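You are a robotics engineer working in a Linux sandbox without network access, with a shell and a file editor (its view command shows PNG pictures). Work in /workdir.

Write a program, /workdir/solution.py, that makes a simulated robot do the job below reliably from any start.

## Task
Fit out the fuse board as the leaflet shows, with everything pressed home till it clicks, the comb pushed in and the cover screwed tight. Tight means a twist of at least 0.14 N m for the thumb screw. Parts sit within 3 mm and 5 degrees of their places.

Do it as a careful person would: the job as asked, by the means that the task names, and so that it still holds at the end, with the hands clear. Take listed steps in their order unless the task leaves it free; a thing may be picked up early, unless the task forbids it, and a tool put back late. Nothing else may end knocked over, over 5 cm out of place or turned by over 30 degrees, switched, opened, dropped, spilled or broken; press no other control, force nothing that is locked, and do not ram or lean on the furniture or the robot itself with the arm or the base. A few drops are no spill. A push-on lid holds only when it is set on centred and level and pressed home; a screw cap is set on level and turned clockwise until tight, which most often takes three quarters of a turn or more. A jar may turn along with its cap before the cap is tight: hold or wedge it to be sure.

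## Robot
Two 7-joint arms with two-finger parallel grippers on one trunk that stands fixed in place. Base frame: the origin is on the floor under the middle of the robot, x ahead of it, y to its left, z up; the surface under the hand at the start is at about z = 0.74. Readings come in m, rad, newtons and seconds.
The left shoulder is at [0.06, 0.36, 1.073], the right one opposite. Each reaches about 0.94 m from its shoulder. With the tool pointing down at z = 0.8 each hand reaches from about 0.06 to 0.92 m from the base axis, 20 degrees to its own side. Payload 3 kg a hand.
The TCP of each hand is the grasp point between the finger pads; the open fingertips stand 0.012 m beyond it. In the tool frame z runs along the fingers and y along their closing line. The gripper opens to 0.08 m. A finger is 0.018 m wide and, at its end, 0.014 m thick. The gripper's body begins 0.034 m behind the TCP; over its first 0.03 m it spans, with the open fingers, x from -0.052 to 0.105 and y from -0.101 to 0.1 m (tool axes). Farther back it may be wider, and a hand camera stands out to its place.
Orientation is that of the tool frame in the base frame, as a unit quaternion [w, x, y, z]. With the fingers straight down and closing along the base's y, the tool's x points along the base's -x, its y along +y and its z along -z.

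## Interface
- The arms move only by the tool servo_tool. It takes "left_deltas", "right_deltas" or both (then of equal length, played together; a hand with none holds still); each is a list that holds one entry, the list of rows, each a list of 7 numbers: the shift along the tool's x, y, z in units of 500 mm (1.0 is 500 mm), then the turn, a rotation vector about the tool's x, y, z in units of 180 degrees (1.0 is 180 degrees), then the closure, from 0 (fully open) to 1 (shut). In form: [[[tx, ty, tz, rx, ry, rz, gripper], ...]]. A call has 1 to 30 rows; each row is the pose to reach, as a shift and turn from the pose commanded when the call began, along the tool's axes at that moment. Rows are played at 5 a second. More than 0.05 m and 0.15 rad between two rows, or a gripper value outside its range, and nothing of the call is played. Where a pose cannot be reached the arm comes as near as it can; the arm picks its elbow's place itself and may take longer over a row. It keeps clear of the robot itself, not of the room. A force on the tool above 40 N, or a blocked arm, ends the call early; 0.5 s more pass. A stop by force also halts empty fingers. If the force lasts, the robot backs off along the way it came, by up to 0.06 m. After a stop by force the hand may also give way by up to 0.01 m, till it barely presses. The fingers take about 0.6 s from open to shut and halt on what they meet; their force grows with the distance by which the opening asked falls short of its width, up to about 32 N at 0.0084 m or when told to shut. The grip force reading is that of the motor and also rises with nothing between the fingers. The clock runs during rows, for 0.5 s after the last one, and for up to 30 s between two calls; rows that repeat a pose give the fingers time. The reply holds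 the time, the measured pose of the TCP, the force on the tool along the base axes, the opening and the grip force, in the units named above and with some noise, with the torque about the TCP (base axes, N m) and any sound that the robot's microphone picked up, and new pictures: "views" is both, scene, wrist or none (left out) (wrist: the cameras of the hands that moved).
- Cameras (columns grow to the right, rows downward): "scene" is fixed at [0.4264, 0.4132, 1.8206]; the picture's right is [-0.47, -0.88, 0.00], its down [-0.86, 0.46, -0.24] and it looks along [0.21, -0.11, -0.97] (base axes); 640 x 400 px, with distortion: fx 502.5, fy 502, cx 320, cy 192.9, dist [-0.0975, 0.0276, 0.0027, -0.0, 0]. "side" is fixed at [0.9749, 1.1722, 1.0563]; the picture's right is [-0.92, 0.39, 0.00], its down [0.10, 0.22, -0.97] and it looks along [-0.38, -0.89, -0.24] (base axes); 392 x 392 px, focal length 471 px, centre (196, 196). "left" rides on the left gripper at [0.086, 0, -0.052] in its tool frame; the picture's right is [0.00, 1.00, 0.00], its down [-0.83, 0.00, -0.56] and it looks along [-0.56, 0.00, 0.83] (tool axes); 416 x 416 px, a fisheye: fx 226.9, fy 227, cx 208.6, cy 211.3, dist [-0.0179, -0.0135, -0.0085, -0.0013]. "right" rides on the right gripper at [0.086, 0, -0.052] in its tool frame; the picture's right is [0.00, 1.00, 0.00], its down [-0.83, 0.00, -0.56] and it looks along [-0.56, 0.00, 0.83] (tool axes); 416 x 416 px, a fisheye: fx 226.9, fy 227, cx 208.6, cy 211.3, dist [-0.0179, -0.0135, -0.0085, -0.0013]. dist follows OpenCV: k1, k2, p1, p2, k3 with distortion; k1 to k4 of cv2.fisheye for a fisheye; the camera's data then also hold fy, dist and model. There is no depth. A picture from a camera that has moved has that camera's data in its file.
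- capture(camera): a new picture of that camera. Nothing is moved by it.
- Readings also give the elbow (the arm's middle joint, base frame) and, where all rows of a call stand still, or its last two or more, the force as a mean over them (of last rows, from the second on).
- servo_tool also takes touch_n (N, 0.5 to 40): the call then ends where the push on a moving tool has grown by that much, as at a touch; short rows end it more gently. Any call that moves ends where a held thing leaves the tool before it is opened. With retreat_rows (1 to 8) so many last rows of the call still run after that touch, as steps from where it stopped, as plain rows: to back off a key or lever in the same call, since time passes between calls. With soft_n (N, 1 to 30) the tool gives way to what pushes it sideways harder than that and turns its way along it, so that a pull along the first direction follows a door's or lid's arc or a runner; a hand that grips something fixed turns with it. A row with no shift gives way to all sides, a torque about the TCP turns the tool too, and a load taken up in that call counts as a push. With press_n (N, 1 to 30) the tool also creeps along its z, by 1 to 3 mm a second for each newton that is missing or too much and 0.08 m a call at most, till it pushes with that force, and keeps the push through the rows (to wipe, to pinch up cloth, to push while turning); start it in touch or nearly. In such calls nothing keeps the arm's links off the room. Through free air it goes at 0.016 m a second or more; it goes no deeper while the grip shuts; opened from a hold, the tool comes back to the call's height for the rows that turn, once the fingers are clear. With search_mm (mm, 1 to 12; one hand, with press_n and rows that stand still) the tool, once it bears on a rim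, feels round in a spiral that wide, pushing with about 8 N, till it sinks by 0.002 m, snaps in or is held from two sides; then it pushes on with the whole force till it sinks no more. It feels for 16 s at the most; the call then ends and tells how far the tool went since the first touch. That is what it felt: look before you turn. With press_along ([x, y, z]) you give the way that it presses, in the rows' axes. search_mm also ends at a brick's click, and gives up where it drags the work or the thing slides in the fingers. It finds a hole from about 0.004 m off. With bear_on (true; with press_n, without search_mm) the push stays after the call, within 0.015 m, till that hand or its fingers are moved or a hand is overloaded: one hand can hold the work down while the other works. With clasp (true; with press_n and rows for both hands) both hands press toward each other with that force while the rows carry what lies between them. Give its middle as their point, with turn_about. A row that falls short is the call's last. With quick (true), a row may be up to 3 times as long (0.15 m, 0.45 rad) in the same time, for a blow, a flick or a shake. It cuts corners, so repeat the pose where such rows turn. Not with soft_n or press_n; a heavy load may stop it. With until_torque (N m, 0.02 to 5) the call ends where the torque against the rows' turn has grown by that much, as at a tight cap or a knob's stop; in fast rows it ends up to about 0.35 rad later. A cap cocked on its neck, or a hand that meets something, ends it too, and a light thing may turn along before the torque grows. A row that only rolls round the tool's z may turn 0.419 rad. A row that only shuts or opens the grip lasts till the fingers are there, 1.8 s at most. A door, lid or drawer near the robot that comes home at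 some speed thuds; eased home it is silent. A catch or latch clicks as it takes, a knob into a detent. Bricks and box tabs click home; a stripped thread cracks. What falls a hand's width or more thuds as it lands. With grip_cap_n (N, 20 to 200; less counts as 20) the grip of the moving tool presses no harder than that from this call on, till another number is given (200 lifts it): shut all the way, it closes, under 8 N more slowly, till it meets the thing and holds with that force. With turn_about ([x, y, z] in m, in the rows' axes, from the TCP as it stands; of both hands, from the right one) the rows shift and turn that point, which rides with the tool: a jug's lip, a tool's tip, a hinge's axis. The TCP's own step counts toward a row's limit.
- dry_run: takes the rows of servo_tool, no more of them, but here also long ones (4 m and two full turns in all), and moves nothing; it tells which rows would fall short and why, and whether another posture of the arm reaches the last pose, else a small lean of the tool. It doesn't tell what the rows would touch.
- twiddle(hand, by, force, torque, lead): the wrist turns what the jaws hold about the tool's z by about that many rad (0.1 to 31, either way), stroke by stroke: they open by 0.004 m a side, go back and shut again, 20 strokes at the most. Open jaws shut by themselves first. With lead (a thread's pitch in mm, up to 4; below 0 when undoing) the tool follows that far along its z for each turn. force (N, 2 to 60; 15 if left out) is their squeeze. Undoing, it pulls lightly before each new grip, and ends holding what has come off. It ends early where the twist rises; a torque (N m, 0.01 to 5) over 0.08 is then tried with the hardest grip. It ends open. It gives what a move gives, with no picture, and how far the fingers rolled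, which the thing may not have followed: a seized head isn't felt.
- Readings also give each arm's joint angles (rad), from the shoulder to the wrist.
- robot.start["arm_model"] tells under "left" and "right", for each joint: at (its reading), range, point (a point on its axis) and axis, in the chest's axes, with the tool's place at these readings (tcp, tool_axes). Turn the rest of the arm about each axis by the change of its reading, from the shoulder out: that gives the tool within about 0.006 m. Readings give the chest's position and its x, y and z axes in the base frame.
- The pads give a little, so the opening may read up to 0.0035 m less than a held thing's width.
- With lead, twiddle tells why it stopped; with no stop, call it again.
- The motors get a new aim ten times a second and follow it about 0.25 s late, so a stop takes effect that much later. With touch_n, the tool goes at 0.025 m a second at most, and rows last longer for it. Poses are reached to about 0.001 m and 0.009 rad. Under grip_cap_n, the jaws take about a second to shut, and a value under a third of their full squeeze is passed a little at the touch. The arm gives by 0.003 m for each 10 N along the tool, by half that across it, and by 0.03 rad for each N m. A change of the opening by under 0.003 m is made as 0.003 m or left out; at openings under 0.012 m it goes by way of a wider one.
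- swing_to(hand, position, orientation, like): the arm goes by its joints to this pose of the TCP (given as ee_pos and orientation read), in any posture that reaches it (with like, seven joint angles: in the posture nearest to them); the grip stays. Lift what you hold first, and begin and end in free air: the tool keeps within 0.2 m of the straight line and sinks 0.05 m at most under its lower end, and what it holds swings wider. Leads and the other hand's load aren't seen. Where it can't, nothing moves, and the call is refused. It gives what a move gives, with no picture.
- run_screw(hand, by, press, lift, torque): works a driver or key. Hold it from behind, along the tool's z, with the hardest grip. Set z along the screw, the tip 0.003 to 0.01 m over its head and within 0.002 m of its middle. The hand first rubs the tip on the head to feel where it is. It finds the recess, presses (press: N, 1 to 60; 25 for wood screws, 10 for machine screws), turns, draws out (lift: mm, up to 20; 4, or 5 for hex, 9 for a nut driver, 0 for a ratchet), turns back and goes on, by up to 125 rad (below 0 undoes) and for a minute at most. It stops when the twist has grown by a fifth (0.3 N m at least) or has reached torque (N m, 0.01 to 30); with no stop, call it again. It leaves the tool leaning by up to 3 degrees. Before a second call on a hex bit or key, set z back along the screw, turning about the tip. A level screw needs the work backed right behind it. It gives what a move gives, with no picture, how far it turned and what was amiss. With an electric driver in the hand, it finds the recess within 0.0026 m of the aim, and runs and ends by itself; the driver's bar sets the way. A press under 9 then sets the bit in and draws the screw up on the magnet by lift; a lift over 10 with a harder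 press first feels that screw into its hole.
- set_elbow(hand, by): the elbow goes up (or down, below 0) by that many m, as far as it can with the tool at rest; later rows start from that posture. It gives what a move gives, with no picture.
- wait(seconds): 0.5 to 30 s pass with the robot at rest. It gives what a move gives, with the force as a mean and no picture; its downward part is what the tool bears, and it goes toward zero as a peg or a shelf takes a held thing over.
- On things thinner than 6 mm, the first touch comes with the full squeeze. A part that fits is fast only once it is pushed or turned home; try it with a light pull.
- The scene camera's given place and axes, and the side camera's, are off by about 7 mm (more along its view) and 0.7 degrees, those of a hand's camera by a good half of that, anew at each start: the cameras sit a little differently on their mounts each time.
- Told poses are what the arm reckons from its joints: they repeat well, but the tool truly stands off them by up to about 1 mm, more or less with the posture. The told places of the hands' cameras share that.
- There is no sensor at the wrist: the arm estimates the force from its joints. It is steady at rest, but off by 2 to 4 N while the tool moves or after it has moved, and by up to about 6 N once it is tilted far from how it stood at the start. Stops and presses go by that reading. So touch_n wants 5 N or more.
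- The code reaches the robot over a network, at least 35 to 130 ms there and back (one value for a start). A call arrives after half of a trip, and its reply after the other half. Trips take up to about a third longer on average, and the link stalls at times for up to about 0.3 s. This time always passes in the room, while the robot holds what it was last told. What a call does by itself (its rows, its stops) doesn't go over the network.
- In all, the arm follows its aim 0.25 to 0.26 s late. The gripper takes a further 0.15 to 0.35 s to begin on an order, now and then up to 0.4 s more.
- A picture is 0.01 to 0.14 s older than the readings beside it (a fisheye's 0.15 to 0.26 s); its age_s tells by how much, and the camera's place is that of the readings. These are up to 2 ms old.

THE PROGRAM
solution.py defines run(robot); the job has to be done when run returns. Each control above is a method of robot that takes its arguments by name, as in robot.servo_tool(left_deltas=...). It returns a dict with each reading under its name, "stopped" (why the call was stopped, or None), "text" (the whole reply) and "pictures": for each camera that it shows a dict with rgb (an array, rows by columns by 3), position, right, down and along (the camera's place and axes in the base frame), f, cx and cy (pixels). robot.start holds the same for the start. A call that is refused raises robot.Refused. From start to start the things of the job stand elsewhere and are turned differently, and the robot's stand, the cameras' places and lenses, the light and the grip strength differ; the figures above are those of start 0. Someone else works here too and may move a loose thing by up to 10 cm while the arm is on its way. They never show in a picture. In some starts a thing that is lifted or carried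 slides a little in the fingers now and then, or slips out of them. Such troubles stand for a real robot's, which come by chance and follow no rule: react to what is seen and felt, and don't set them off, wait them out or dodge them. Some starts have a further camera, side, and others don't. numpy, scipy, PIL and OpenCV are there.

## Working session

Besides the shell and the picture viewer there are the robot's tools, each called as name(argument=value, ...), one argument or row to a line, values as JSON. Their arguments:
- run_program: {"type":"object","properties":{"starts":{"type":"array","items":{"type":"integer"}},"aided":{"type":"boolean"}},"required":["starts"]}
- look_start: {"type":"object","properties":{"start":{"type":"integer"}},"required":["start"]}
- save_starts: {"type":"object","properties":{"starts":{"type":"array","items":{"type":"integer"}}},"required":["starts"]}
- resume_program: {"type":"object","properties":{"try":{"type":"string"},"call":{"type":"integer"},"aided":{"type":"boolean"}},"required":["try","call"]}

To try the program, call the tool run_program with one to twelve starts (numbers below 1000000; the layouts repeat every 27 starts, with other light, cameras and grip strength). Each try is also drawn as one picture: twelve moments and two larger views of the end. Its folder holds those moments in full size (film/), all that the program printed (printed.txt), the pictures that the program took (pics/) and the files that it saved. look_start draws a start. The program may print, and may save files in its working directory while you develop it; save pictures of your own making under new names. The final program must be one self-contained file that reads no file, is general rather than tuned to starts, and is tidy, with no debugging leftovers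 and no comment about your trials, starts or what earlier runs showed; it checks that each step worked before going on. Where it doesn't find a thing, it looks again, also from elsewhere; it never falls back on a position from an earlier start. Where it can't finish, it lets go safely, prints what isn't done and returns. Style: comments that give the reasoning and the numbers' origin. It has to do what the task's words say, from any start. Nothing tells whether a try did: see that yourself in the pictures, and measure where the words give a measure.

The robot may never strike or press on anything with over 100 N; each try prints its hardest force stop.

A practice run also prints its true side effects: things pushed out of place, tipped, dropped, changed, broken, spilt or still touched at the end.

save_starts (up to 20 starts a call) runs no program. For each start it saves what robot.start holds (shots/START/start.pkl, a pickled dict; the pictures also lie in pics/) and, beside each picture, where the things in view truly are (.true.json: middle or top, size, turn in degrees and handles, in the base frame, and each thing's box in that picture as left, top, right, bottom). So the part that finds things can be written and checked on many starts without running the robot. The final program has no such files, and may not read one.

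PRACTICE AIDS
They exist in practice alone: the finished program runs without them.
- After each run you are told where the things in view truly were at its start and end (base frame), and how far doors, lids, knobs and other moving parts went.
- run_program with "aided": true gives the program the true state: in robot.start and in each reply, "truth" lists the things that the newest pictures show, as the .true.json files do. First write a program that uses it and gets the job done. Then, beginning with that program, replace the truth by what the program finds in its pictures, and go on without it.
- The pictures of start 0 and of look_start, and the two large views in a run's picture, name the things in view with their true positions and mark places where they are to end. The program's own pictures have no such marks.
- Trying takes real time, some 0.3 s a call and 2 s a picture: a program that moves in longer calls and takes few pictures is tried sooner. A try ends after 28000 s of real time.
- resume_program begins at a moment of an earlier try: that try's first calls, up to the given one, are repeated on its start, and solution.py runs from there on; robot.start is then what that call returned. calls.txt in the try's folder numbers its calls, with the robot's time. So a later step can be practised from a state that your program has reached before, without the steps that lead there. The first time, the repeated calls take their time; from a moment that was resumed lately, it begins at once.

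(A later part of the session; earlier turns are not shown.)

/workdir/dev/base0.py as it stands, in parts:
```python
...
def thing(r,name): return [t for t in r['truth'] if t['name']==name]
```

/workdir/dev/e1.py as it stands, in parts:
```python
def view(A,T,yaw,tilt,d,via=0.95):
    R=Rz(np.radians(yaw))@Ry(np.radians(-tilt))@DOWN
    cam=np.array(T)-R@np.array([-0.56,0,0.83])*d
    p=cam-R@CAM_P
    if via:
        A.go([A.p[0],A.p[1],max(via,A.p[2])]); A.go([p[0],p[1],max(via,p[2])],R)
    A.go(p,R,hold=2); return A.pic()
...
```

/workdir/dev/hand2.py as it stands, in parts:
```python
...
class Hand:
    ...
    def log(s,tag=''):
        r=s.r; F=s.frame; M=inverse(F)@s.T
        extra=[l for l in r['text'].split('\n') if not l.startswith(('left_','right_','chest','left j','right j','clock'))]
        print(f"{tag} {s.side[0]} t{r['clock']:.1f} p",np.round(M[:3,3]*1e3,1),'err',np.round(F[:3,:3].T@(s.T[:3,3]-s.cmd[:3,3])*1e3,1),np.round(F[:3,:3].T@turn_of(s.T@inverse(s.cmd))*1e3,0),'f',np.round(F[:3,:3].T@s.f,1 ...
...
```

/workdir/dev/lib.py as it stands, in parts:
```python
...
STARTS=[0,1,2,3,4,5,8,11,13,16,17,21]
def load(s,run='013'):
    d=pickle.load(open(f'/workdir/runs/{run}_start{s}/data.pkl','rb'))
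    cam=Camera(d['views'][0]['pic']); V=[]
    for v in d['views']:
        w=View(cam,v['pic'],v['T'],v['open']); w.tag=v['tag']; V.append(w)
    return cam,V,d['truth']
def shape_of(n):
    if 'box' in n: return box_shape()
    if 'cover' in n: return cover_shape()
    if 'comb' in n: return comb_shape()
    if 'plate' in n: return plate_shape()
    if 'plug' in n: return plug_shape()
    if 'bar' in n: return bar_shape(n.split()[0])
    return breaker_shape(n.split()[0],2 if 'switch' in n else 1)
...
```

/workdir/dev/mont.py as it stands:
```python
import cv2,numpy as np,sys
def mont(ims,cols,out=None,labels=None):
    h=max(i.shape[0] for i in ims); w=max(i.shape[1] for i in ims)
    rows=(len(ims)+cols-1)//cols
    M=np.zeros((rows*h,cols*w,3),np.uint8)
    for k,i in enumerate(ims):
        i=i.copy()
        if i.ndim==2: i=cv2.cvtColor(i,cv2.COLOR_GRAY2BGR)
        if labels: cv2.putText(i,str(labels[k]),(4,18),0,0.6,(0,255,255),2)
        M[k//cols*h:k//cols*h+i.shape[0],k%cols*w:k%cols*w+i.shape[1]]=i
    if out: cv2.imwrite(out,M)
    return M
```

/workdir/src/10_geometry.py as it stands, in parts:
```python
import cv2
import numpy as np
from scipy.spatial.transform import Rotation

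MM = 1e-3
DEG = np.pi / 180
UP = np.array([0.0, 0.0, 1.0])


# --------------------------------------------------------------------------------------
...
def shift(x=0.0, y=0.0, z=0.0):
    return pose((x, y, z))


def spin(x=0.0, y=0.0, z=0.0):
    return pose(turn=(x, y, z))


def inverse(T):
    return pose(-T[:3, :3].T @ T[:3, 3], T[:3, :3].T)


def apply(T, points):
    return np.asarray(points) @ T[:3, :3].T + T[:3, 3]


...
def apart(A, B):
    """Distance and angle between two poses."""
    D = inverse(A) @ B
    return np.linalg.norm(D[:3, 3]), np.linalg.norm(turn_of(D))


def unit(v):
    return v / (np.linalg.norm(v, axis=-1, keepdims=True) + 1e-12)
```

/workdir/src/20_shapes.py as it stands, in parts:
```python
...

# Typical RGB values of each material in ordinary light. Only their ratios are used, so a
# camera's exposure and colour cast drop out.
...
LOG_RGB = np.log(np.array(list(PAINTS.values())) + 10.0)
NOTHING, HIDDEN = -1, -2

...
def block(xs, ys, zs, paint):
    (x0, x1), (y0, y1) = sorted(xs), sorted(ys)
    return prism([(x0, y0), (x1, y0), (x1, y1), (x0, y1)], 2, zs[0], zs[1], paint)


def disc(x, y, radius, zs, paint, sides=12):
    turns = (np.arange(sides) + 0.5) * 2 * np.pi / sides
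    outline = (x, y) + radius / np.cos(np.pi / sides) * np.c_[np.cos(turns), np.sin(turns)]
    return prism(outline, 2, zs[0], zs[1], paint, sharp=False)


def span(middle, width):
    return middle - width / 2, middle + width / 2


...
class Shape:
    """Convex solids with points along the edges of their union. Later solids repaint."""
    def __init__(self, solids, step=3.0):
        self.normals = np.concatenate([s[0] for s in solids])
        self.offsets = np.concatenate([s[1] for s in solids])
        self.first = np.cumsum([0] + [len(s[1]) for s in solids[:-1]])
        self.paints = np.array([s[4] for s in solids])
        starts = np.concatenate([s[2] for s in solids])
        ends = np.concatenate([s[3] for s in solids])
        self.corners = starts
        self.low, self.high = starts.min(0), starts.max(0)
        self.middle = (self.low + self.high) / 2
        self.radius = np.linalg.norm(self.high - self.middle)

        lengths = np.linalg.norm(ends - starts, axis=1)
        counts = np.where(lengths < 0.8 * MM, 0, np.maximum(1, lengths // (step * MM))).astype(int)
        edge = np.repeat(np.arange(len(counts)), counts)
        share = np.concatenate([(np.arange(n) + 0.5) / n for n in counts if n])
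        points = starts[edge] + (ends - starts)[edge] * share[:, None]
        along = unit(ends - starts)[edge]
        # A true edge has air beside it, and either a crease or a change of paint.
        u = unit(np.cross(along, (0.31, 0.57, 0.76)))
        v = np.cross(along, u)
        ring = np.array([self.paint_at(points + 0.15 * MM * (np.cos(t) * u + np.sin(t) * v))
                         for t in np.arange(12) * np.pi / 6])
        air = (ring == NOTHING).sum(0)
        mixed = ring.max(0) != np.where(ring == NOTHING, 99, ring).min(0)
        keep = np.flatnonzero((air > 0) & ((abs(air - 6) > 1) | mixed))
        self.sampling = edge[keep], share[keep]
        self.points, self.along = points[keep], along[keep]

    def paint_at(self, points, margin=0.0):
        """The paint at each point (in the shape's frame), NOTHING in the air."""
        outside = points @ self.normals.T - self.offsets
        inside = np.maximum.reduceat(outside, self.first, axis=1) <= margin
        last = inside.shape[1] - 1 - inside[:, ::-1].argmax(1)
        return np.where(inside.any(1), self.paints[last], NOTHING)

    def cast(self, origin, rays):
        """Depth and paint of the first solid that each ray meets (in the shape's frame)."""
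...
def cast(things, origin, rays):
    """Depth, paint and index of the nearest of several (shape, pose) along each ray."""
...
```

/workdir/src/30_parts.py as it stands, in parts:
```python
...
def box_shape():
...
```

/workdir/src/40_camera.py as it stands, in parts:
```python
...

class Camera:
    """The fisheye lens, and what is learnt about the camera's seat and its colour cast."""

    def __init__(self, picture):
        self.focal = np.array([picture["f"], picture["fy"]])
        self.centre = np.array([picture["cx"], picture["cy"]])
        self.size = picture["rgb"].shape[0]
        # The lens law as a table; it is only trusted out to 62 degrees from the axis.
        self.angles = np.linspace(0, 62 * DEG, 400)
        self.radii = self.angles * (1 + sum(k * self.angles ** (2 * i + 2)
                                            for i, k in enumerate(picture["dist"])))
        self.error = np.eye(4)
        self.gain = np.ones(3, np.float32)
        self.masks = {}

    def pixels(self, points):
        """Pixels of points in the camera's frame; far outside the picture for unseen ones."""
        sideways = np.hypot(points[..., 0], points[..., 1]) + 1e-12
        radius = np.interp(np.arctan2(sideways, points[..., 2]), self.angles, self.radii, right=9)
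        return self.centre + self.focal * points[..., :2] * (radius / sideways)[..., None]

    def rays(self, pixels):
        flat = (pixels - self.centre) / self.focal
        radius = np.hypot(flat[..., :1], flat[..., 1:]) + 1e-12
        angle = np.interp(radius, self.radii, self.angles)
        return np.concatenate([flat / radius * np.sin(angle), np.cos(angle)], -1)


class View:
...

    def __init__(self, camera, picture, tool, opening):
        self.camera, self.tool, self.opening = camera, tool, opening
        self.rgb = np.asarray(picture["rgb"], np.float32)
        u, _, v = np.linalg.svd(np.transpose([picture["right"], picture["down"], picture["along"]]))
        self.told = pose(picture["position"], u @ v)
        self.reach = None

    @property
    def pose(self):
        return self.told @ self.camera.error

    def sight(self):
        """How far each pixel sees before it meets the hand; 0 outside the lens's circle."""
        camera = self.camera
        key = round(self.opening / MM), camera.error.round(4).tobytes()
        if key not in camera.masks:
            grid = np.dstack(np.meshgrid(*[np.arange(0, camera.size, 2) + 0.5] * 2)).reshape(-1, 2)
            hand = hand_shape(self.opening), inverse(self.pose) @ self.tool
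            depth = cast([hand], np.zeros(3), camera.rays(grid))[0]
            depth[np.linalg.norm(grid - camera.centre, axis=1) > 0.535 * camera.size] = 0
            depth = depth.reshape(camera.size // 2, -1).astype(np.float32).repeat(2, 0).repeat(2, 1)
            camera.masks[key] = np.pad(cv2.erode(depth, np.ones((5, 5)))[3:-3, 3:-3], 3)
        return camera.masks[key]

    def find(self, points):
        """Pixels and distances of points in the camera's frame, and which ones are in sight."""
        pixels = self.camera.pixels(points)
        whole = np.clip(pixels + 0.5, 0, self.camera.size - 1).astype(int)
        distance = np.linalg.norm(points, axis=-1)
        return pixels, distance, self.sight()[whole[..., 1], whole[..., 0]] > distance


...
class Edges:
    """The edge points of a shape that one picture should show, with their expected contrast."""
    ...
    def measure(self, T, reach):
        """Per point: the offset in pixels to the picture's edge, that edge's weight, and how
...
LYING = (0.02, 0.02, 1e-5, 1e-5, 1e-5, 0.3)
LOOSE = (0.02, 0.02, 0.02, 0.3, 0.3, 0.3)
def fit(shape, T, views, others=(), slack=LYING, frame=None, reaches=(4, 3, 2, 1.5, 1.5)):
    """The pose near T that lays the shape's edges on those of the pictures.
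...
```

View /tmp/a.png

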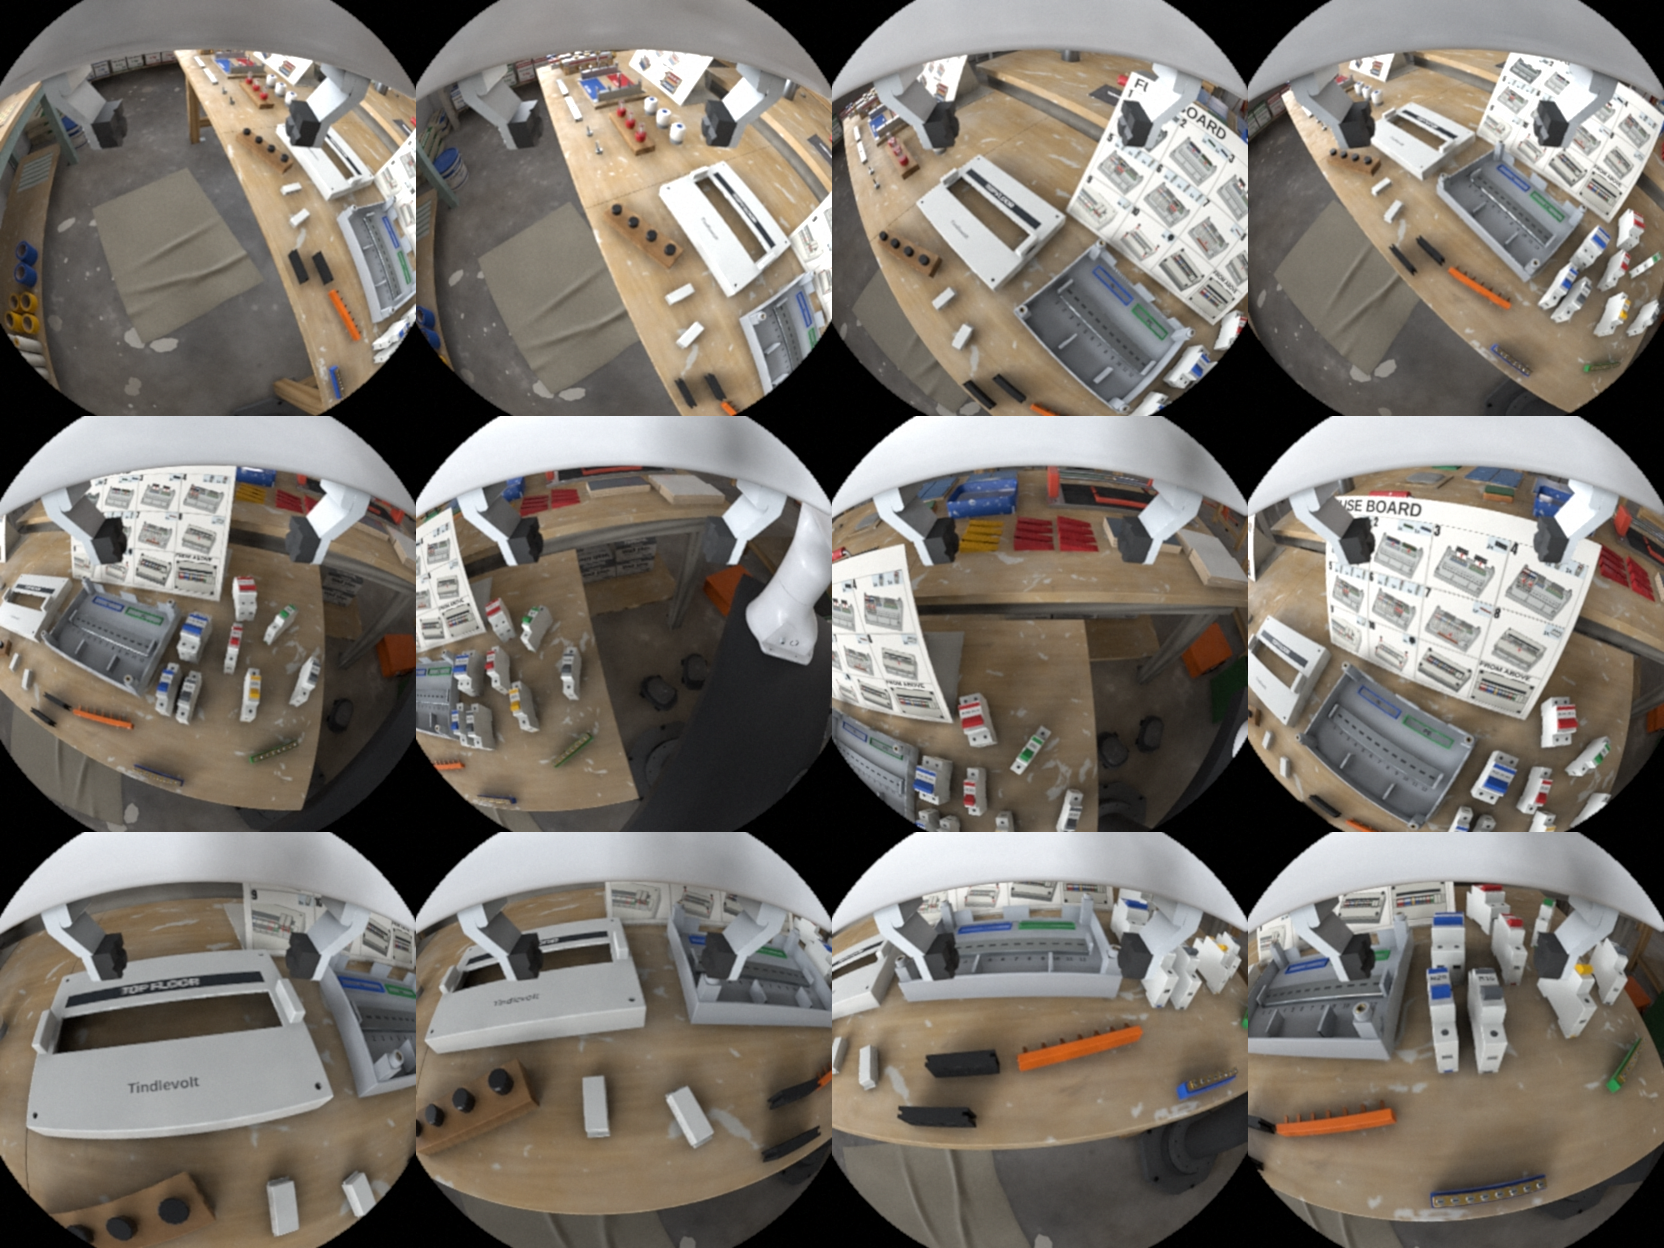

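```bash
cd /workdir; cat > dev/t3.py <<'E'
exec(open('dev/lib.py').read())
F=pickle.load(open('dev/fits.pkl','rb')); out={}
for s in STARTS:
    cam,V,tr=load(s); cam.error=F[s][0]; th=[(shape_of(n),T) for n,T in F[s][1]]; B=th[0][1]
    g=np.dstack(np.meshgrid(np.arange(0,416,2),np.arange(0,416,2))).reshape(-1,2); rays=cam.rays(g.astype(float))
    X=[];Y=[];Wv=[]
    for k,v in enumerate(V):
        P=v.pose; r=rays@P[:3,:3].T
        d,p,o=cast(th,P[:3,3],r)
        t=(B[2,3]-P[2,3])/np.minimum(r[:,2],-1e-6); q=apply(inverse(B),P[:3,3]+t[:,None]*r)
        wood=(p==NOTHING)&(q[:,0]>-130*MM)&(q[:,0]<300*MM)&(q[:,1]>-200*MM)&(q[:,1]<80*MM)
        p=np.where(wood,0,p); d=np.where(wood,t,d)
        p[(v.sight()[::2,::2].ravel()<d)|(d>.45)]=-1
        im=(p+1).reshape(208,208).astype(np.uint8); K=np.array([[0,1,0],[1,1,1],[0,1,0]],np.uint8)
        ok=((cv2.erode(im,K)==cv2.dilate(im,K))&(im>0)).ravel()
        X.append(cv2.GaussianBlur(v.rgb,(0,0),.7)[::2,::2].reshape(-1,3)[ok]); Y.append(p[ok]); Wv.append(np.full(ok.sum(),k))
    X=np.concatenate(X);Y=np.concatenate(Y); out[s]=(X,Y,np.concatenate(Wv))
    print(s,' '.join(f"{n}:{np.median(X[Y==PAINT[n]],0).astype(int)}" for n in ('wood','white','case','black','steel','blue','orange')))
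pickle.dump(out,open('/tmp/col.pkl','wb'))
E
python dev/t3.py
```

```text
0 wood:[124 108  86] white:[168 170 170] case:[ 97 100 105] black:[35 36 37] steel:[86 89 91] blue:[ 40  73 144] orange:[186  87  28]
1 wood:[105  91  77] white:[172 176 182] case:[ 89  93 101] black:[35 36 39] steel:[73 77 82] blue:[ 34  65 137] orange:[169  80  28]
2 wood:[122 106  88] white:[170 173 177] case:[102 106 113] black:[39 42 45] steel:[92 95 99] blue:[ 40  70 141] orange:[168  78  28]
3 wood:[100  91  75] white:[141 150 155] case:[79 87 94] black:[30 33 35] steel:[70 76 80] blue:[ 33  64 127] orange:[162  80  27]
4 wood:[135 110  80] white:[193 185 171] case:[111 109 104] black:[38 36 33] steel:[97 93 87] blue:[ 41  67 122] orange:[200  90  27]
5 wood:[119 100  74] white:[173 171 160] case:[102 103  99] black:[38 37 35] steel:[84 85 80] blue:[ 37  65 121] orange:[179  83  25]
8 wood:[105  88  66] white:[143 143 134] case:[94 95 93] black:[30 29 28] steel:[77 78 75] blue:[32 53 98] orange:[161  74  22]
11 wood:[111  97  76] white:[169 171 168] case:[ 94  98 100] black:[37 38 38] steel:[77 80 81] blue:[ 37  70 138] orange:[183  86  25]
13 wood:[97 82 65] white:[136 135 133] case:[86 87 90] black:[27 26 27] steel:[82 83 84] blue:[27 48 97] orange:[146  67  22]
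16 wood:[103  98  77] white:[157 175 170] case:[ 87  99 101] black:[32 36 36] steel:[75 86 86] blue:[ 30  63 122] orange:[161  83  26]
17 wood:[103  94  81] white:[145 153 162] case:[ 95 104 116] black:[30 32 36] steel:[ 86  94 103] blue:[ 32  62 130] orange:[158  79  30]
21 wood:[122 103  78] white:[167 167 159] case:[105 105 104] black:[38 37 36] steel:[94 95 92] blue:[ 35  63 117] orange:[179  83  28]
```

```bash
cd /workdir; cat > dev/t4.py <<'E'
exec(open('dev/lib.py').read())
out=pickle.load(open('/tmp/col.pkl','rb'))
def feat(rgb):
    l=np.log(rgb+10); return np.stack([l[...,0]-l[...,2],l[...,1]-(l[...,0]+l[...,2])/2,l.mean(-1)],-1)
Fs=[];Ys=[]
for s,(X,Y,_) in out.items():
    g=np.array([120,103,80])/np.median(X[Y==0],0); Fs.append(feat(X*g)); Ys.append(Y)
    f=Fs[-1]; print(s,np.median(f[Y==1],0).round(3),np.median(f[Y==2],0).round(3))
f=np.concatenate(Fs);Y=np.concatenate(Ys); ims=[];lab=[]
for n,i in PAINT.items():
    x=f[Y==i]
    if len(x)<20: continue
    m=np.median(x,0); print(n,len(x),'rgb',(np.exp(m[2]+np.array([m[0]/2-m[1]/3,2*m[1]/3,-m[0]/2-m[1]/3]))-10).round(),m.round(2),'sd',((np.percentile(x,84,0)-np.percentile(x,16,0))/2).round(3),'l',np.percentile(x[:,2],[1,10,90,99]).round(2))
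    if i<6:
        H=np.histogram2d(x[:,2],x[:,0],bins=(100,100),range=((2.8,5.8),(-.4,.8)))[0][::-1]
        H=np.log1p(H/H.max()*1000); ims.append(cv2.resize((H/H.max()*255).astype(np.uint8),None,fx=4,fy=4,interpolation=0)); lab.append(n)
mont(ims,3,'/tmp/a.png',lab)
E
python dev/t4.py
```

```text
0 [0.028 0.018 5.139] [-0.03   0.007  4.658]
1 [0.044 0.025 5.322] [-0.029  0.01   4.736]
2 [0.046 0.024 5.166] [-0.014  0.01   4.722]
3 [0.029 0.018 5.181] [-0.04   0.007  4.681]
4 [0.007 0.013 5.2  ] [-0.037  0.003  4.711]
5 [0.004 0.016 5.216] [-0.042  0.006  4.746]
8 [0.015 0.019 5.155] [-0.036  0.008  4.788]
11 [0.026 0.017 5.248] [-0.032  0.005  4.736]
13 [0.027 0.02  5.174] [-0.034  0.006  4.772]
16 [0.037 0.013 5.252] [-0.03   0.007  4.732]
17 [0.046 0.018 5.163] [-0.032  0.005  4.811]
21 [0.015 0.019 5.16 ] [-0.027  0.01   4.742]
wood 916280 rgb [119. 103.  81.] [0.35 0.04 4.7 ] sd [0.056 0.01  0.229] l [3.83 4.3  4.91 5.05]
white 664268 rgb [171. 172. 165.] [0.03 0.02 5.19] sd [0.036 0.007 0.275] l [4.43 4.73 5.42 5.54]
case 1062261 rgb [103. 105. 106.] [-0.03  0.01  4.74] sd [0.024 0.006 0.277] l [4.07 4.37 5.06 5.26]
steel 163926 rgb [89. 91. 90.] [-0.01  0.01  4.61] sd [0.021 0.007 0.193] l [4.21 4.38 4.9  5.25]
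black 53596 rgb [37. 37. 36.] [0.01 0.01 3.84] sd [0.055 0.013 0.323] l [2.89 3.27 4.16 5.1 ]
grey 8648 rgb [71. 73. 75.] [-0.05  0.    4.42] sd [0.031 0.008 0.143] l [3.99 4.23 4.62 4.82]
blue 17392 rgb [ 38.  67. 128.] [-1.06 -0.06  4.38] sd [0.188 0.033 0.185] l [3.77 4.09 4.59 4.79]
green 7304 rgb [40. 99. 57.] [-0.28  0.64  4.27] sd [0.106 0.106 0.169] l [3.77 4.03 4.46 4.59]
red 8751 rgb [137.  38.  39.] [ 1.09 -0.56  4.25] sd [0.122 0.077 0.127] l [3.9  4.1  4.45 4.6 ]
yellow 4630 rgb [171. 126.  21.] [1.76 0.59 4.52] sd [0.304 0.156 0.145] l [4.22 4.33 4.7  4.89]
orange 25336 rgb [182.  85.  28.] [1.62 0.1  4.49] sd [0.201 0.069 0.189] l [3.57 4.07 4.68 4.88]
copper 733 rgb [96. 55. 31.] [ 0.95 -0.01  4.18] sd [0.128 0.015 0.312] l [3.43 3.77 4.53 4.74]
brass 14783 rgb [94. 81. 56.] [0.45 0.09 4.45] sd [0.259 0.068 0.269] l [3.69 4.12 4.81 5.03]
```

View /tmp/a.png

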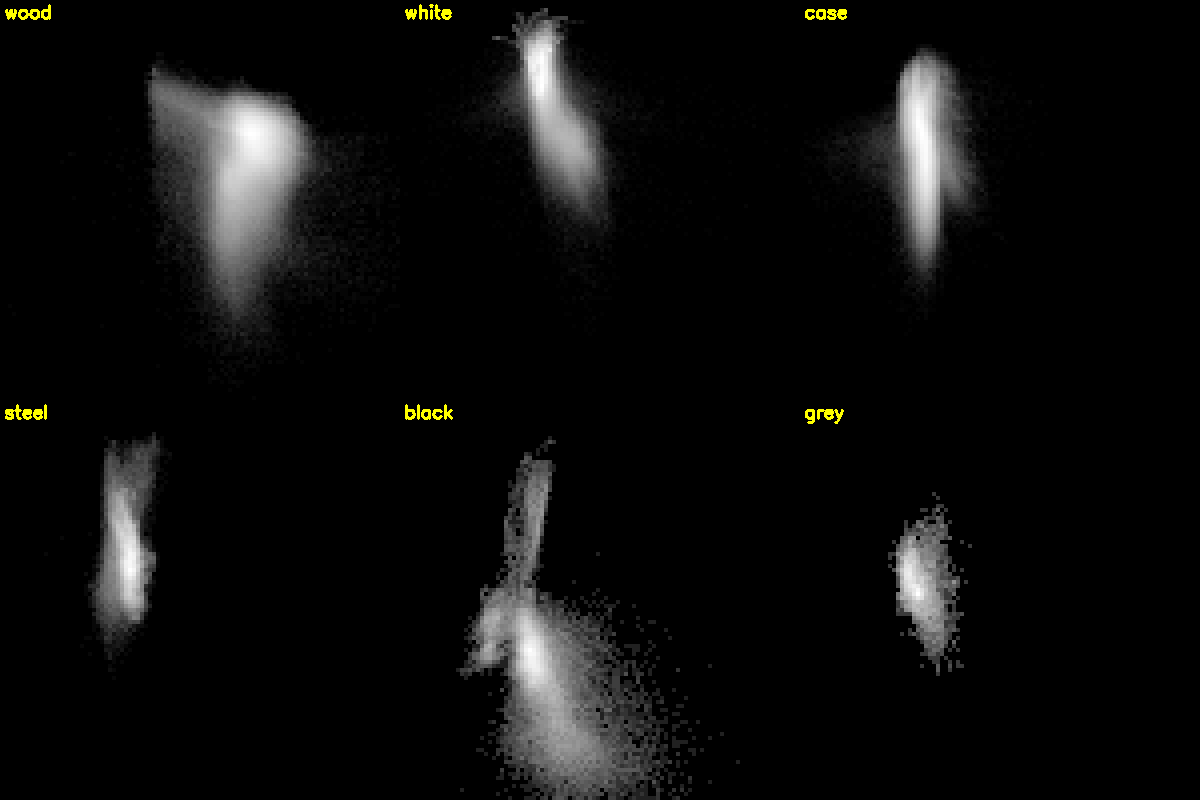

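```bash
cd /workdir; python - <<'E'
import json,glob
for s in range(0,40,3):
    f=glob.glob(f'shots/{s}/**/*scene*.true.json',recursive=True)
    if not f: print(s,glob.glob(f'shots/{s}/*')); continue
    t=json.load(open(f[0])); t=t if isinstance(t,list) else t.get('things',t)
    print(s,[ (x['name'][:10],x.get('foot_top_z')) for x in t][:2])
E
python - <<'E'
exec(open('/workdir/dev/lib.py').read())
cam,V,tr=load(0)
im=V[16].rgb[::-1,::-1]
for p in ((330,230),(345,150),(365,60),(395,180),(310,200)): print(p,im[p[0]-2:p[0]+3,p[1]-2:p[1]+3].mean((0,1)))
mont([cv2.resize(V[i].rgb[::-1,::-1,::-1].astype(np.uint8),None,fx=2,fy=2) for i in (16,1)],2,'/tmp/a.png')
E
```

```text
0 [('fuse board', [0.74, 0.802]), ('comb busba', [0.74, 0.756])]
3 [('fuse board', [0.74, 0.802]), ('comb busba', [0.74, 0.756])]
6 [('fuse board', [0.74, 0.802]), ('comb busba', [0.74, 0.756])]
9 [('fuse board', [0.74, 0.802]), ('comb busba', [0.74, 0.756])]
12 [('fuse board', [0.74, 0.802]), ('comb busba', [0.74, 0.756])]
15 [('fuse board', [0.74, 0.802]), ('comb busba', [0.74, 0.756])]
18 [('fuse board', [0.74, 0.802]), ('comb busba', [0.74, 0.756])]
21 [('fuse board', [0.74, 0.802]), ('comb busba', [0.74, 0.756])]
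24 [('fuse board', [0.74, 0.802]), ('comb busba', [0.74, 0.756])]
27 [('fuse board', [0.74, 0.802]), ('comb busba', [0.74, 0.756])]
30 [('fuse board', [0.74, 0.802]), ('comb busba', [0.74, 0.756])]
33 [('fuse board', [0.74, 0.802]), ('comb busba', [0.74, 0.756])]
36 [('fuse board', [0.74, 0.802]), ('comb busba', [0.74, 0.756])]
39 [('fuse board', [0.74, 0.802]), ('comb busba', [0.74, 0.756])]
(330, 230) [125.4  106.88  82.56]
(345, 150) [105.12  82.72  60.2 ]
(365, 60) [154.92 135.28 106.56]
(395, 180) [125.2  112.28  92.12]
(310, 200) [96.08 72.48 48.96]
```

View /tmp/a.png

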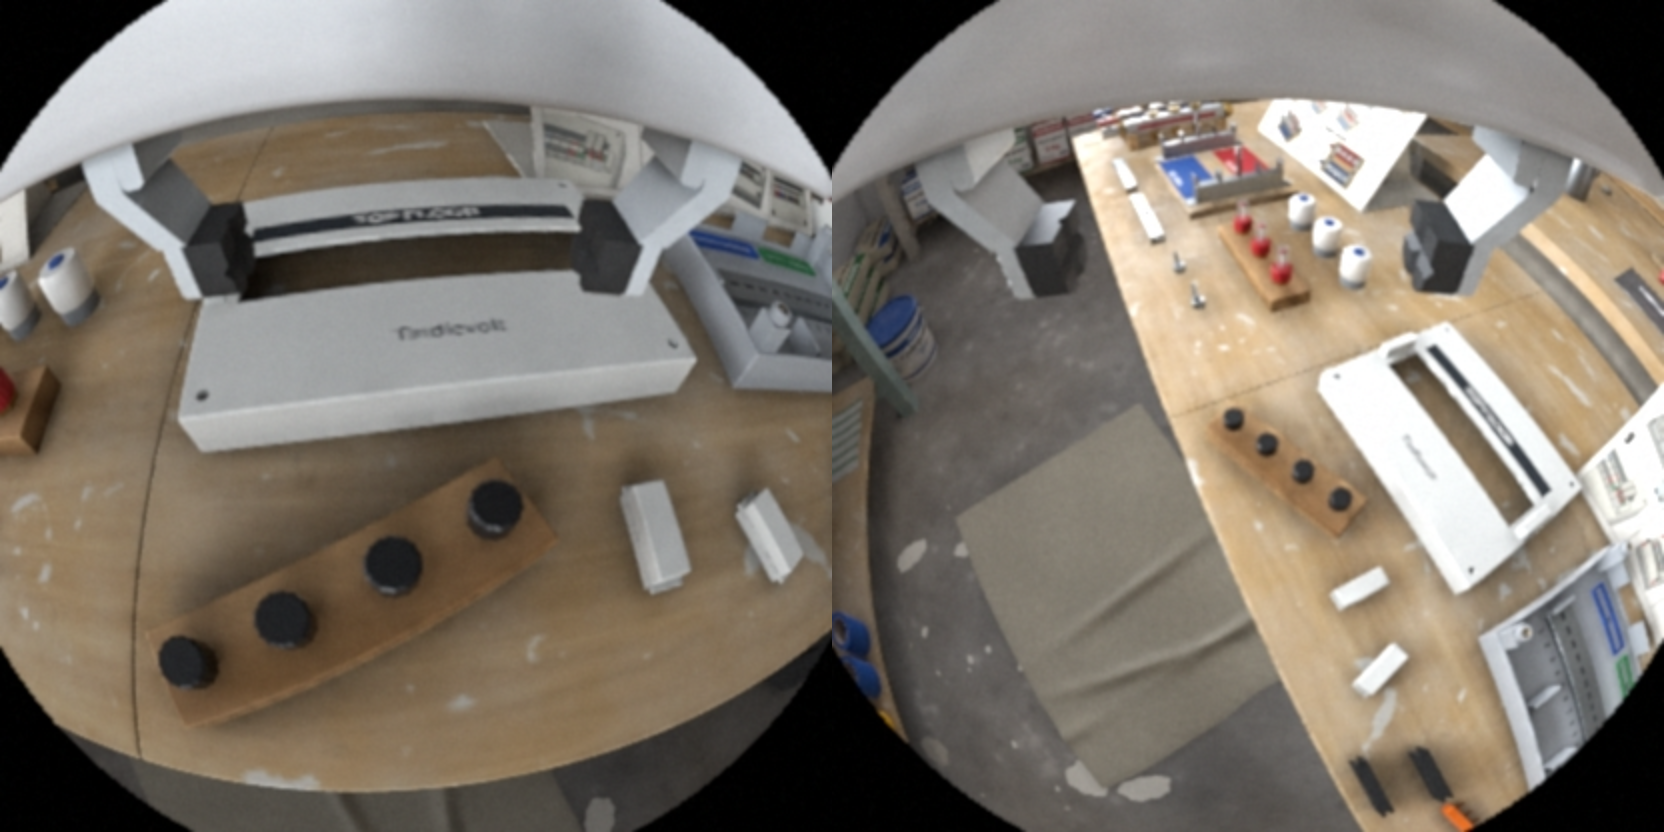

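```bash
cd /workdir; python - <<'E'
import re
s=open('src/20_shapes.py').read()
a=s.index('# Typical RGB'); b=s.index('NOTHING, HIDDEN')
s=s[:a]+'''# Median RGB of each material in the hand camera's pictures, once the bench's wood is scaled
# to its value here, and the spread of its warmth, greenness and brightness (see `tint`).
PAINTS = {
    "wood": ((120, 103, 80), (0.07, 0.025, 0.35)),
    "white": ((180, 181, 174), (0.05, 0.020, 0.33)),
    "case": ((103, 105, 106), (0.04, 0.020, 0.33)),
    "steel": ((89, 91, 90), (0.04, 0.020, 0.25)),
    "grey": ((71, 73, 75), (0.05, 0.020, 0.20)),
    "black": ((33, 33, 32), (0.09, 0.030, 0.28)),
    "blue": ((38, 67, 128), (0.35, 0.070, 0.30)),
    "green": ((44, 99, 59), (0.18, 0.180, 0.30)),
    "red": ((137, 40, 41), (0.25, 0.140, 0.28)),
    "yellow": ((171, 128, 26), (0.45, 0.180, 0.28)),
    "orange": ((182, 85, 28), (0.30, 0.100, 0.30)),
    "copper": ((96, 55, 31), (0.20, 0.050, 0.35)),
    "brass": ((94, 81, 56), (0.28, 0.090, 0.33)),
    "block": ((118, 86, 58), (0.08, 0.030, 0.30)),
}
PAINT = {name: i for i, name in enumerate(PAINTS)}
RGB, SPREAD = (np.array(column, np.float32) for column in zip(*PAINTS.values()))
LOG_RGB = np.log(RGB + 10)
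'''+s[b:].replace('NOTHING, HIDDEN = -1, -2','NOTHING = -1')
s=s.replace('''        self.sampling = edge[keep], share[keep]
''','')
s=s.replace('''    def paint_at(self''','''    @functools.cached_property
    def skin(self):
        """Points all over the outside, their paints, and the sides from which they show."""
        found = []
        step = np.clip(self.radius / 25, 1 * MM, 4 * MM)
        for axis, side in itertools.product(range(3), (-1, 1)):
            ranges = [np.arange(a + step / 2, b, step) for a, b in zip(self.low, self.high)]
            ranges[axis] = self.middle[axis:axis + 1]
            facing = side * np.eye(3)[axis]
            eye = self.middle + 5 * facing
            rays = unit(np.stack(np.meshgrid(*ranges), -1).reshape(-1, 3) - eye)
            depth, paint = self.cast(eye, rays)
            hit = paint != NOTHING
            found.append((eye + rays[hit] * depth[hit, None], paint[hit], np.tile(facing, (hit.sum(), 1))))
        order = np.random.default_rng(0).permutation(sum(len(f[0]) for f in found))
        return [np.concatenate(column)[order] for column in zip(*found)]

    def distance(self, points):
        """A lower bound of each point's distance from the shape; below zero inside it."""
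        outside = (points @ self.normals.T - self.offsets).astype(np.float32)
        return np.maximum.reduceat(outside, self.first, axis=1).min(1)

    def paint_at(self''')
s=s.replace('def paint_at(self, points, margin=0.0)','def paint_at(self, points)').replace('axis=1) <= margin','axis=1) <= 0')
open('src/20_shapes.py','w').write(s)
s=open('src/10_geometry.py').read()
s=s.replace('import cv2\n','import functools\nimport itertools\n\nimport cv2\n').replace('from scipy.spatial','from scipy import ndimage\nfrom scipy.spatial')
s=s.replace('UP = np.array([0.0, 0.0, 1.0])\n','UP = np.array([0.0, 0.0, 1.0])\nBENCH = 0.74  # height of the bench top, from the task\n')
open('src/10_geometry.py','w').write(s)
s=open('src/40_camera.py').read()
s=s.replace("        self.reach = None\n","")
s=s.replace('''    @property
    def pose(self):
        return self.told @ self.camera.error
''','''    @property
    def pose(self):
        return self.told @ self.camera.error

    @functools.cached_property
    def smooth(self):
        """The picture at the coarse grid's pixels, with less grain."""
        return cv2.GaussianBlur(self.rgb, (0, 0), 0.7)[::2, ::2].reshape(-1, 3)

    def match(self):
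        """For each paint and coarse pixel: 1 if no paint fits it better, down to 0."""
        colour = tint(self.smooth * self.camera.gain)
        # A pixel that is washed out has lost its colour: it is white, whatever the gain.
        colour[self.smooth.min(1) > 235] = tint(RGB[PAINT["white"]])
        misfit = np.square((colour - tint(RGB)[:, None]) / SPREAD[:, None]).sum(2)
        cost = 3 * np.log1p(misfit / 6) + 0.3 * np.log(SPREAD).sum(1)[:, None]
        return np.exp(cost.min(0) - cost)

    def edginess(self):
        """For each coarse pixel: 1 on a clear edge, 0 on an even surface."""
        level = cv2.GaussianBlur(np.log(self.rgb + 10), (0, 0), 0.8)
        slope = np.hypot(cv2.Sobel(level, -1, 1, 0), cv2.Sobel(level, -1, 0, 1)).mean(2) / 8
        return cv2.dilate(np.clip((slope - 0.015) / 0.04, 0, 1), np.ones((3, 3)))[::2, ::2].ravel()
''')
s=s.replace('''class Camera:''','''def tint(rgb):
    """Warmth, greenness and brightness, as logarithms: shading changes only the last."""
    red, green, blue = np.moveaxis(np.log(rgb + 10), -1, 0)
    return np.stack([red - blue, green - (red + blue) / 2, (red + green + blue) / 3], -1)


class Camera:''')
s=s.replace('''        self.masks = {}
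''','''        self.masks = {}
        # Searching is done on a coarse grid of every second pixel.
        self.coarse = self.size // 2
        self.grid = np.dstack(np.meshgrid(*[np.arange(self.coarse) * 2.0] * 2)).reshape(-1, 2)
        self.grid_rays = self.rays(self.grid)
''')
s=s.replace('''            grid = np.dstack(np.meshgrid(*[np.arange(0, camera.size, 2) + 0.5] * 2)).reshape(-1, 2)
''','').replace('camera.rays(grid))[0]','camera.grid_rays)[0]').replace('norm(grid - camera.centre','norm(camera.grid - camera.centre').replace('camera.size // 2, -1)','camera.coarse, -1)')
open('src/40_camera.py','w').write(s)
E
cat > src/50_search.py <<'E'


# --------------------------------------------------------------------------------------
# Finding things. A pose is good when it explains pixels that the known things do not.
# --------------------------------------------------------------------------------------

EDGE = len(PAINTS)  # an edge in the picture is treated like one more paint
FACES = [spin(), spin(x=np.pi), spin(x=np.pi / 2), spin(x=-np.pi / 2), spin(y=np.pi / 2), spin(y=-np.pi / 2)]


def slants(count=90):
    """Turns that bring evenly spread sides of a thing to the top (a Fibonacci spiral)."""
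    return [spin(y=np.arccos(1 - 2 * (k + 0.5) / count)) @ spin(z=2.39996 * k) for k in range(count)]


def balance(camera, views):
    """Sets the camera's gains so that the bench's wood, the commonest warm colour, looks usual."""
    rgb = np.concatenate([v.smooth[v.sight()[::2, ::2].ravel() > 1][::3] for v in views])
    colour = tint(rgb)
    warm = (colour[:, 0] > 0.2) & (colour[:, 2] > 4.3)
    for _ in range(4):
        warm = (abs(colour - np.median(colour[warm], 0)) < (0.08, 0.04, 0.5)).all(1)
    camera.gain = RGB[PAINT["wood"]] / np.median(rgb[warm], 0)


class Layer:
    """One view on the coarse grid, with what the known things should look like in it."""

    def __init__(self, view):
        self.view, self.pose = view, view.pose
        self.eye = self.pose[:3, 3]
        self.rays = view.camera.grid_rays @ self.pose[:3, :3].T
        self.match = view.match()
        self.edges = view.edginess()
        self.sight = view.sight()[::2, ::2].ravel()
        self.depth = (self.eye[2] - BENCH + 4 * MM) / np.maximum(-self.rays[:, 2], 1e-3)
        self.explained = self.match[PAINT["wood"]].copy()

    def explain(self, shape, T):
        depth, paint, _ = cast([(shape, T)], self.eye, self.rays)
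        near = np.flatnonzero(depth < self.depth)
        self.depth[near], self.explained[near] = depth[near], self.match[paint[near], near]
        # The thing's own edges are no sign of another thing.
        index, distance = self.lookup(apply(T, shape.points))
        known = np.zeros((self.view.camera.coarse,) * 2, np.uint8)
        known.flat[index[distance < self.depth[index] + 6 * MM]] = 1
        self.edges = self.edges * (1 - 0.8 * cv2.dilate(known, np.ones((3, 3))).ravel())

    def lookup(self, points):
        """The coarse pixel of each point, and its distance: endless where it is out of sight."""
        camera = self.view.camera
        local = apply(inverse(self.pose).astype(np.float32), points)
        pixels = np.clip(camera.pixels(local) / 2 + 0.5, 0, camera.coarse - 1).astype(np.int32)
        index = pixels[..., 1] * camera.coarse + pixels[..., 0]
        distance = np.sqrt(np.einsum("...k,...k", local, local))
        return index, np.where(distance < self.sight[index], distance, np.inf)

    def news(self, paint):
        """How much better this paint explains each pixel than the known things do."""
        return self.edges if paint == EDGE else self.match[paint] - 0.7 * self.explained


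class Search:
    """Looks for things in a set of pictures, given the (shape, pose) of those already known."""

    def __init__(self, views, known=()):
        self.layers = [Layer(view) for view in views]
        self.known = []
        for shape, T in known:
            self.explain(shape, T)

    def explain(self, shape, T):
        self.known.append((shape, T))
        for layer in self.layers:
            layer.explain(shape, T)

    def nearest(self, point, count=5):
        """The layers that show this point from closest by."""
        distances = [float(layer.lookup(point)[1]) for layer in self.layers]
        return [self.layers[i] for i in np.argsort(distances)[:count] if distances[i] < 1]

    def set_region(self, low, high, step):
        """Lays a grid of voxels over a part of the bench, and notes where each one shows."""
        self.low, self.step = np.array([*low[:2], BENCH]), step
        self.counts = np.ceil((np.array(high) - self.low) / step).astype(int)
        voxels = np.indices(self.counts[::-1], np.float32).reshape(3, -1)[::-1].T * step + self.low
        self.shown = []
        for layer in self.layers:
            index, distance = layer.lookup(voxels.astype(np.float32))
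            seen = np.flatnonzero(distance < 0.65).astype(np.int32)
            self.shown.append((seen, index[seen].astype(np.uint16), distance[seen].astype(np.float32)))

    def volumes(self, paints):
        """Per paint, the news at each voxel: the mean over the views, near ones counting more."""
        sums = np.zeros((len(paints), self.counts.prod()), np.float32)
        total = np.full(self.counts.prod(), 0.5, np.float32)
        for layer, (seen, index, distance) in zip(self.layers, self.shown):
            weight = (distance < layer.depth[index] + self.step) / distance
            total[seen] += weight
            for row, paint in zip(sums, paints):
                row[seen] += weight * layer.news(paint)[index]
        return dict(zip(paints, (sums / total).reshape(-1, *self.counts[::-1])))

    def template(self, shape, slant):
        """(paint, weight of each point, points about the shape's middle) for a slanted shape."""
        points, paints, facing = shape.skin
        shows = facing @ slant[2, :3] > -0.5
        shares = np.bincount(paints[shows]) / shows.sum()
        weights = np.sqrt(shares) * (shares > 0.01)
        groups = [(p, weights[p] / weights.sum(), points[shows & (paints == p)][:int(15 + 50 * shares[p])])
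                  for p in np.flatnonzero(weights)]
        # Without air around it, a shape would fit anywhere inside a larger thing of its colour.
        around = (points + 2 * self.step * facing)[shows][:200]
        around = around[shape.distance(around) > 1.5 * self.step][:40]
        groups += [(shares.argmax(), -0.4, around), (EDGE, 0.4, shape.points[::len(shape.points) // 50 + 1])]
        return [(p, w / len(points), (points - shape.middle) @ slant[:3, :3].T) for p, w, points in groups]

    def guesses(self, shape, slants, levels, allowed, count):
        """The best few poses by the voxels' news, for all turns about the vertical."""
        step, found = self.step, []
        templates = [self.template(shape, slant) for slant in slants]
        volumes = self.volumes(sorted({group[0] for template in templates for group in template}))
        pad = int(np.linalg.norm(shape.high - shape.middle) / step) + 3
        padded = {p: np.pad(v, ((0, 2 * pad + levels), (pad, pad), (pad, pad))) for p, v in volumes.items()}
        nx, ny, _ = self.counts
        xs, ys = np.meshgrid(*(self.low[k] + step * np.arange(self.counts[k]) for k in (0, 1)))
        forbidden = np.where(allowed(xs, ys), 0, -9).astype(np.float32)
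        turns = 18 if len(slants) > 10 else int(np.clip(4 * shape.radius / step, 24, 72))
        for slant, template in zip(slants, templates):
            height = -((shape.corners - shape.middle) @ slant[2, :3]).min()
            for yaw in np.arange(turns) * 2 * np.pi / turns:
                turn = spin(z=yaw)
                score = np.tile(forbidden, (levels, 1, 1))
                for paint, weight, points in template:
                    cells = np.rint((apply(turn, points) + height * UP) / step).astype(int) + (pad, pad, 0)
                    score += weight * sum(padded[paint][z:z + levels, y:y + ny, x:x + nx]
                                          for x, y, z in np.maximum(cells, 0).tolist())
                for _ in range(3):
                    z, y, x = np.unravel_index(score.argmax(), score.shape)
                    middle = self.low + step * np.array([x, y, z]) + height * UP
                    found.append((score[z, y, x], shift(*middle) @ turn @ slant @ shift(*-shape.middle)))
                    score[:, max(y - 4, 0):y + 5, max(x - 4, 0):x + 5] = -9
        found.sort(key=lambda f: -f[0])
        return [T for _, T in found[:count]]

    def colour_gain(self, shape, T):
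        """How much of its outline the shape explains anew, and how well its rarest colour fits.

        Small coloured patches tell the parts apart, so they count for more than their area.
        """
        gains, fits, areas = np.zeros((3, len(PAINTS)))
        for layer in self.nearest(apply(T, shape.middle)):
            depth, paint, _ = cast([(shape, T)], layer.eye, layer.rays)
            covered = np.flatnonzero(depth < layer.sight)
            shown = covered[depth[covered] < layer.depth[covered] + 2 * MM]
            match = layer.match[paint[shown], shown]
            weight = depth[shown]
            areas += np.bincount(paint[covered], depth[covered], len(PAINTS))
            gains += np.bincount(paint[shown], weight * (match - 0.7 * layer.explained[shown]), len(PAINTS))
        weights = np.sqrt(areas)
        return (gains / (weights + 1e-9)).sum() / (weights.sum() + 1e-9)

    def edge_support(self, shape, T):
        """The share of the shape's visible edges that the pictures show within a pixel."""
        supported, count = 0, 5
        for layer in self.nearest(apply(T, shape.middle)):
            edges = Edges(layer.view, shape, T, self.known)
            if len(edges.points):
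                offset, weight, _ = edges.measure(T, 2)
                supported += (weight * np.exp(-offset ** 2)).sum()
                count += len(weight)
        return supported / count

    def refine(self, shape, T, slack, reaches=(6, 4, 3, 2, 1.5)):
        views = [layer.view for layer in self.nearest(apply(T, shape.middle))]
        return fit(shape, T, views, self.known, slack, reaches=reaches)

    def merit(self, shape, T):
        return self.colour_gain(shape, T) + self.edge_support(shape, T)

    def find(self, shape, slants, allowed, levels=1):
        """The merit and the pose of the best place for this shape."""
        guesses = self.guesses(shape, slants, levels, allowed, 40 * min(levels, 3))
        guesses.sort(key=lambda T: -self.colour_gain(shape, T))
        fitted = [self.refine(shape, T, LYING if levels == 1 else LOOSE) for T in guesses[:4 * min(levels, 3)]]
        return max(((self.merit(shape, T), T) for T in fitted), key=lambda f: f[0])
E
cat > dev/t5.py <<'E'
exec(open('dev/lib.py').read())
F=pickle.load(open('dev/fits.pkl','rb'))
def full_rack():
    return Shape([block(span(0,164),span(0,44),(0,20.6),'block')]+[disc(x,0,9.8,(25.2,36.4),'black') for x in (-63,-21,21,63)])
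for s in [int(a) for a in sys.argv[1:]] or STARTS:
    cam,V,tr=load(s); t0=time.time(); H=[v for v in V if v.tag=='high']
    balance(cam,H); X,Y,_=pickle.load(open('/tmp/col.pkl','rb'))[s]
    print(s,'gain ratio',(cam.gain/(np.array([120,103,80])/np.median(X[Y==0],0))).round(3),round(time.time()-t0,1))
    S=Search(H); S.set_region((.2,-.3),(1.2,.9,BENCH+.07),10*MM); every=lambda x,y:x>0
    m,B=S.find(box_shape(),FACES[:1],every); print('  box',round(m,2),apart(B,F[s][1][0][1]),round(time.time()-t0,1))
E
python dev/t5.py
```

```text
0 gain ratio [0.905 0.902 0.894] 0.1
  box 1.25 (np.float64(0.0029955378094685377), np.float64(0.007382181423441601)) 6.8
1 gain ratio [0.869 0.871 0.882] 0.1
  box 1.34 (np.float64(0.0038071100824511126), np.float64(0.002012556868920958)) 6.5
2 gain ratio [0.87  0.867 0.871] 0.1
  box 0.92 (np.float64(0.002964107568030469), np.float64(0.04090391274779138)) 6.5
3 gain ratio [0.934 0.932 0.92 ] 0.1
  box 1.08 (np.float64(0.0018700463298299637), np.float64(0.01285559940161393)) 6.4
4 gain ratio [0.972 0.971 0.956] 0.1
  box 1.31 (np.float64(0.0054569485844331266), np.float64(0.00038364783615425774)) 6.4
5 gain ratio [0.912 0.907 0.892] 0.1
  box 1.37 (np.float64(0.005651471016249908), np.float64(0.0020538297963548866)) 6.5
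8 gain ratio [0.941 0.936 0.93 ] 0.1
  box 1.06 (np.float64(0.002274773668507976), np.float64(0.010176605343944744)) 6.8
11 gain ratio [0.901 0.902 0.896] 0.1
  box 1.27 (np.float64(0.002289895901493359), np.float64(0.0024030874563359776)) 6.7
13 gain ratio [0.934 0.936 0.929] 0.1
  box 1.34 (np.float64(0.005763028166502071), np.float64(0.0016133961008140882)) 6.7
16 gain ratio [0.91  0.91  0.904] 0.1
  box 1.11 (np.float64(0.008251208515214603), np.float64(0.013722379687999386)) 6.5
17 gain ratio [0.889 0.893 0.888] 0.1
  box 1.29 (np.float64(0.0033220926473565525), np.float64(0.01140368280299409)) 6.2
21 gain ratio [0.905 0.893 0.887] 0.1
  box 1.16 (np.float64(0.004378366219043088), np.float64(0.01163505181182965)) 6.1
```

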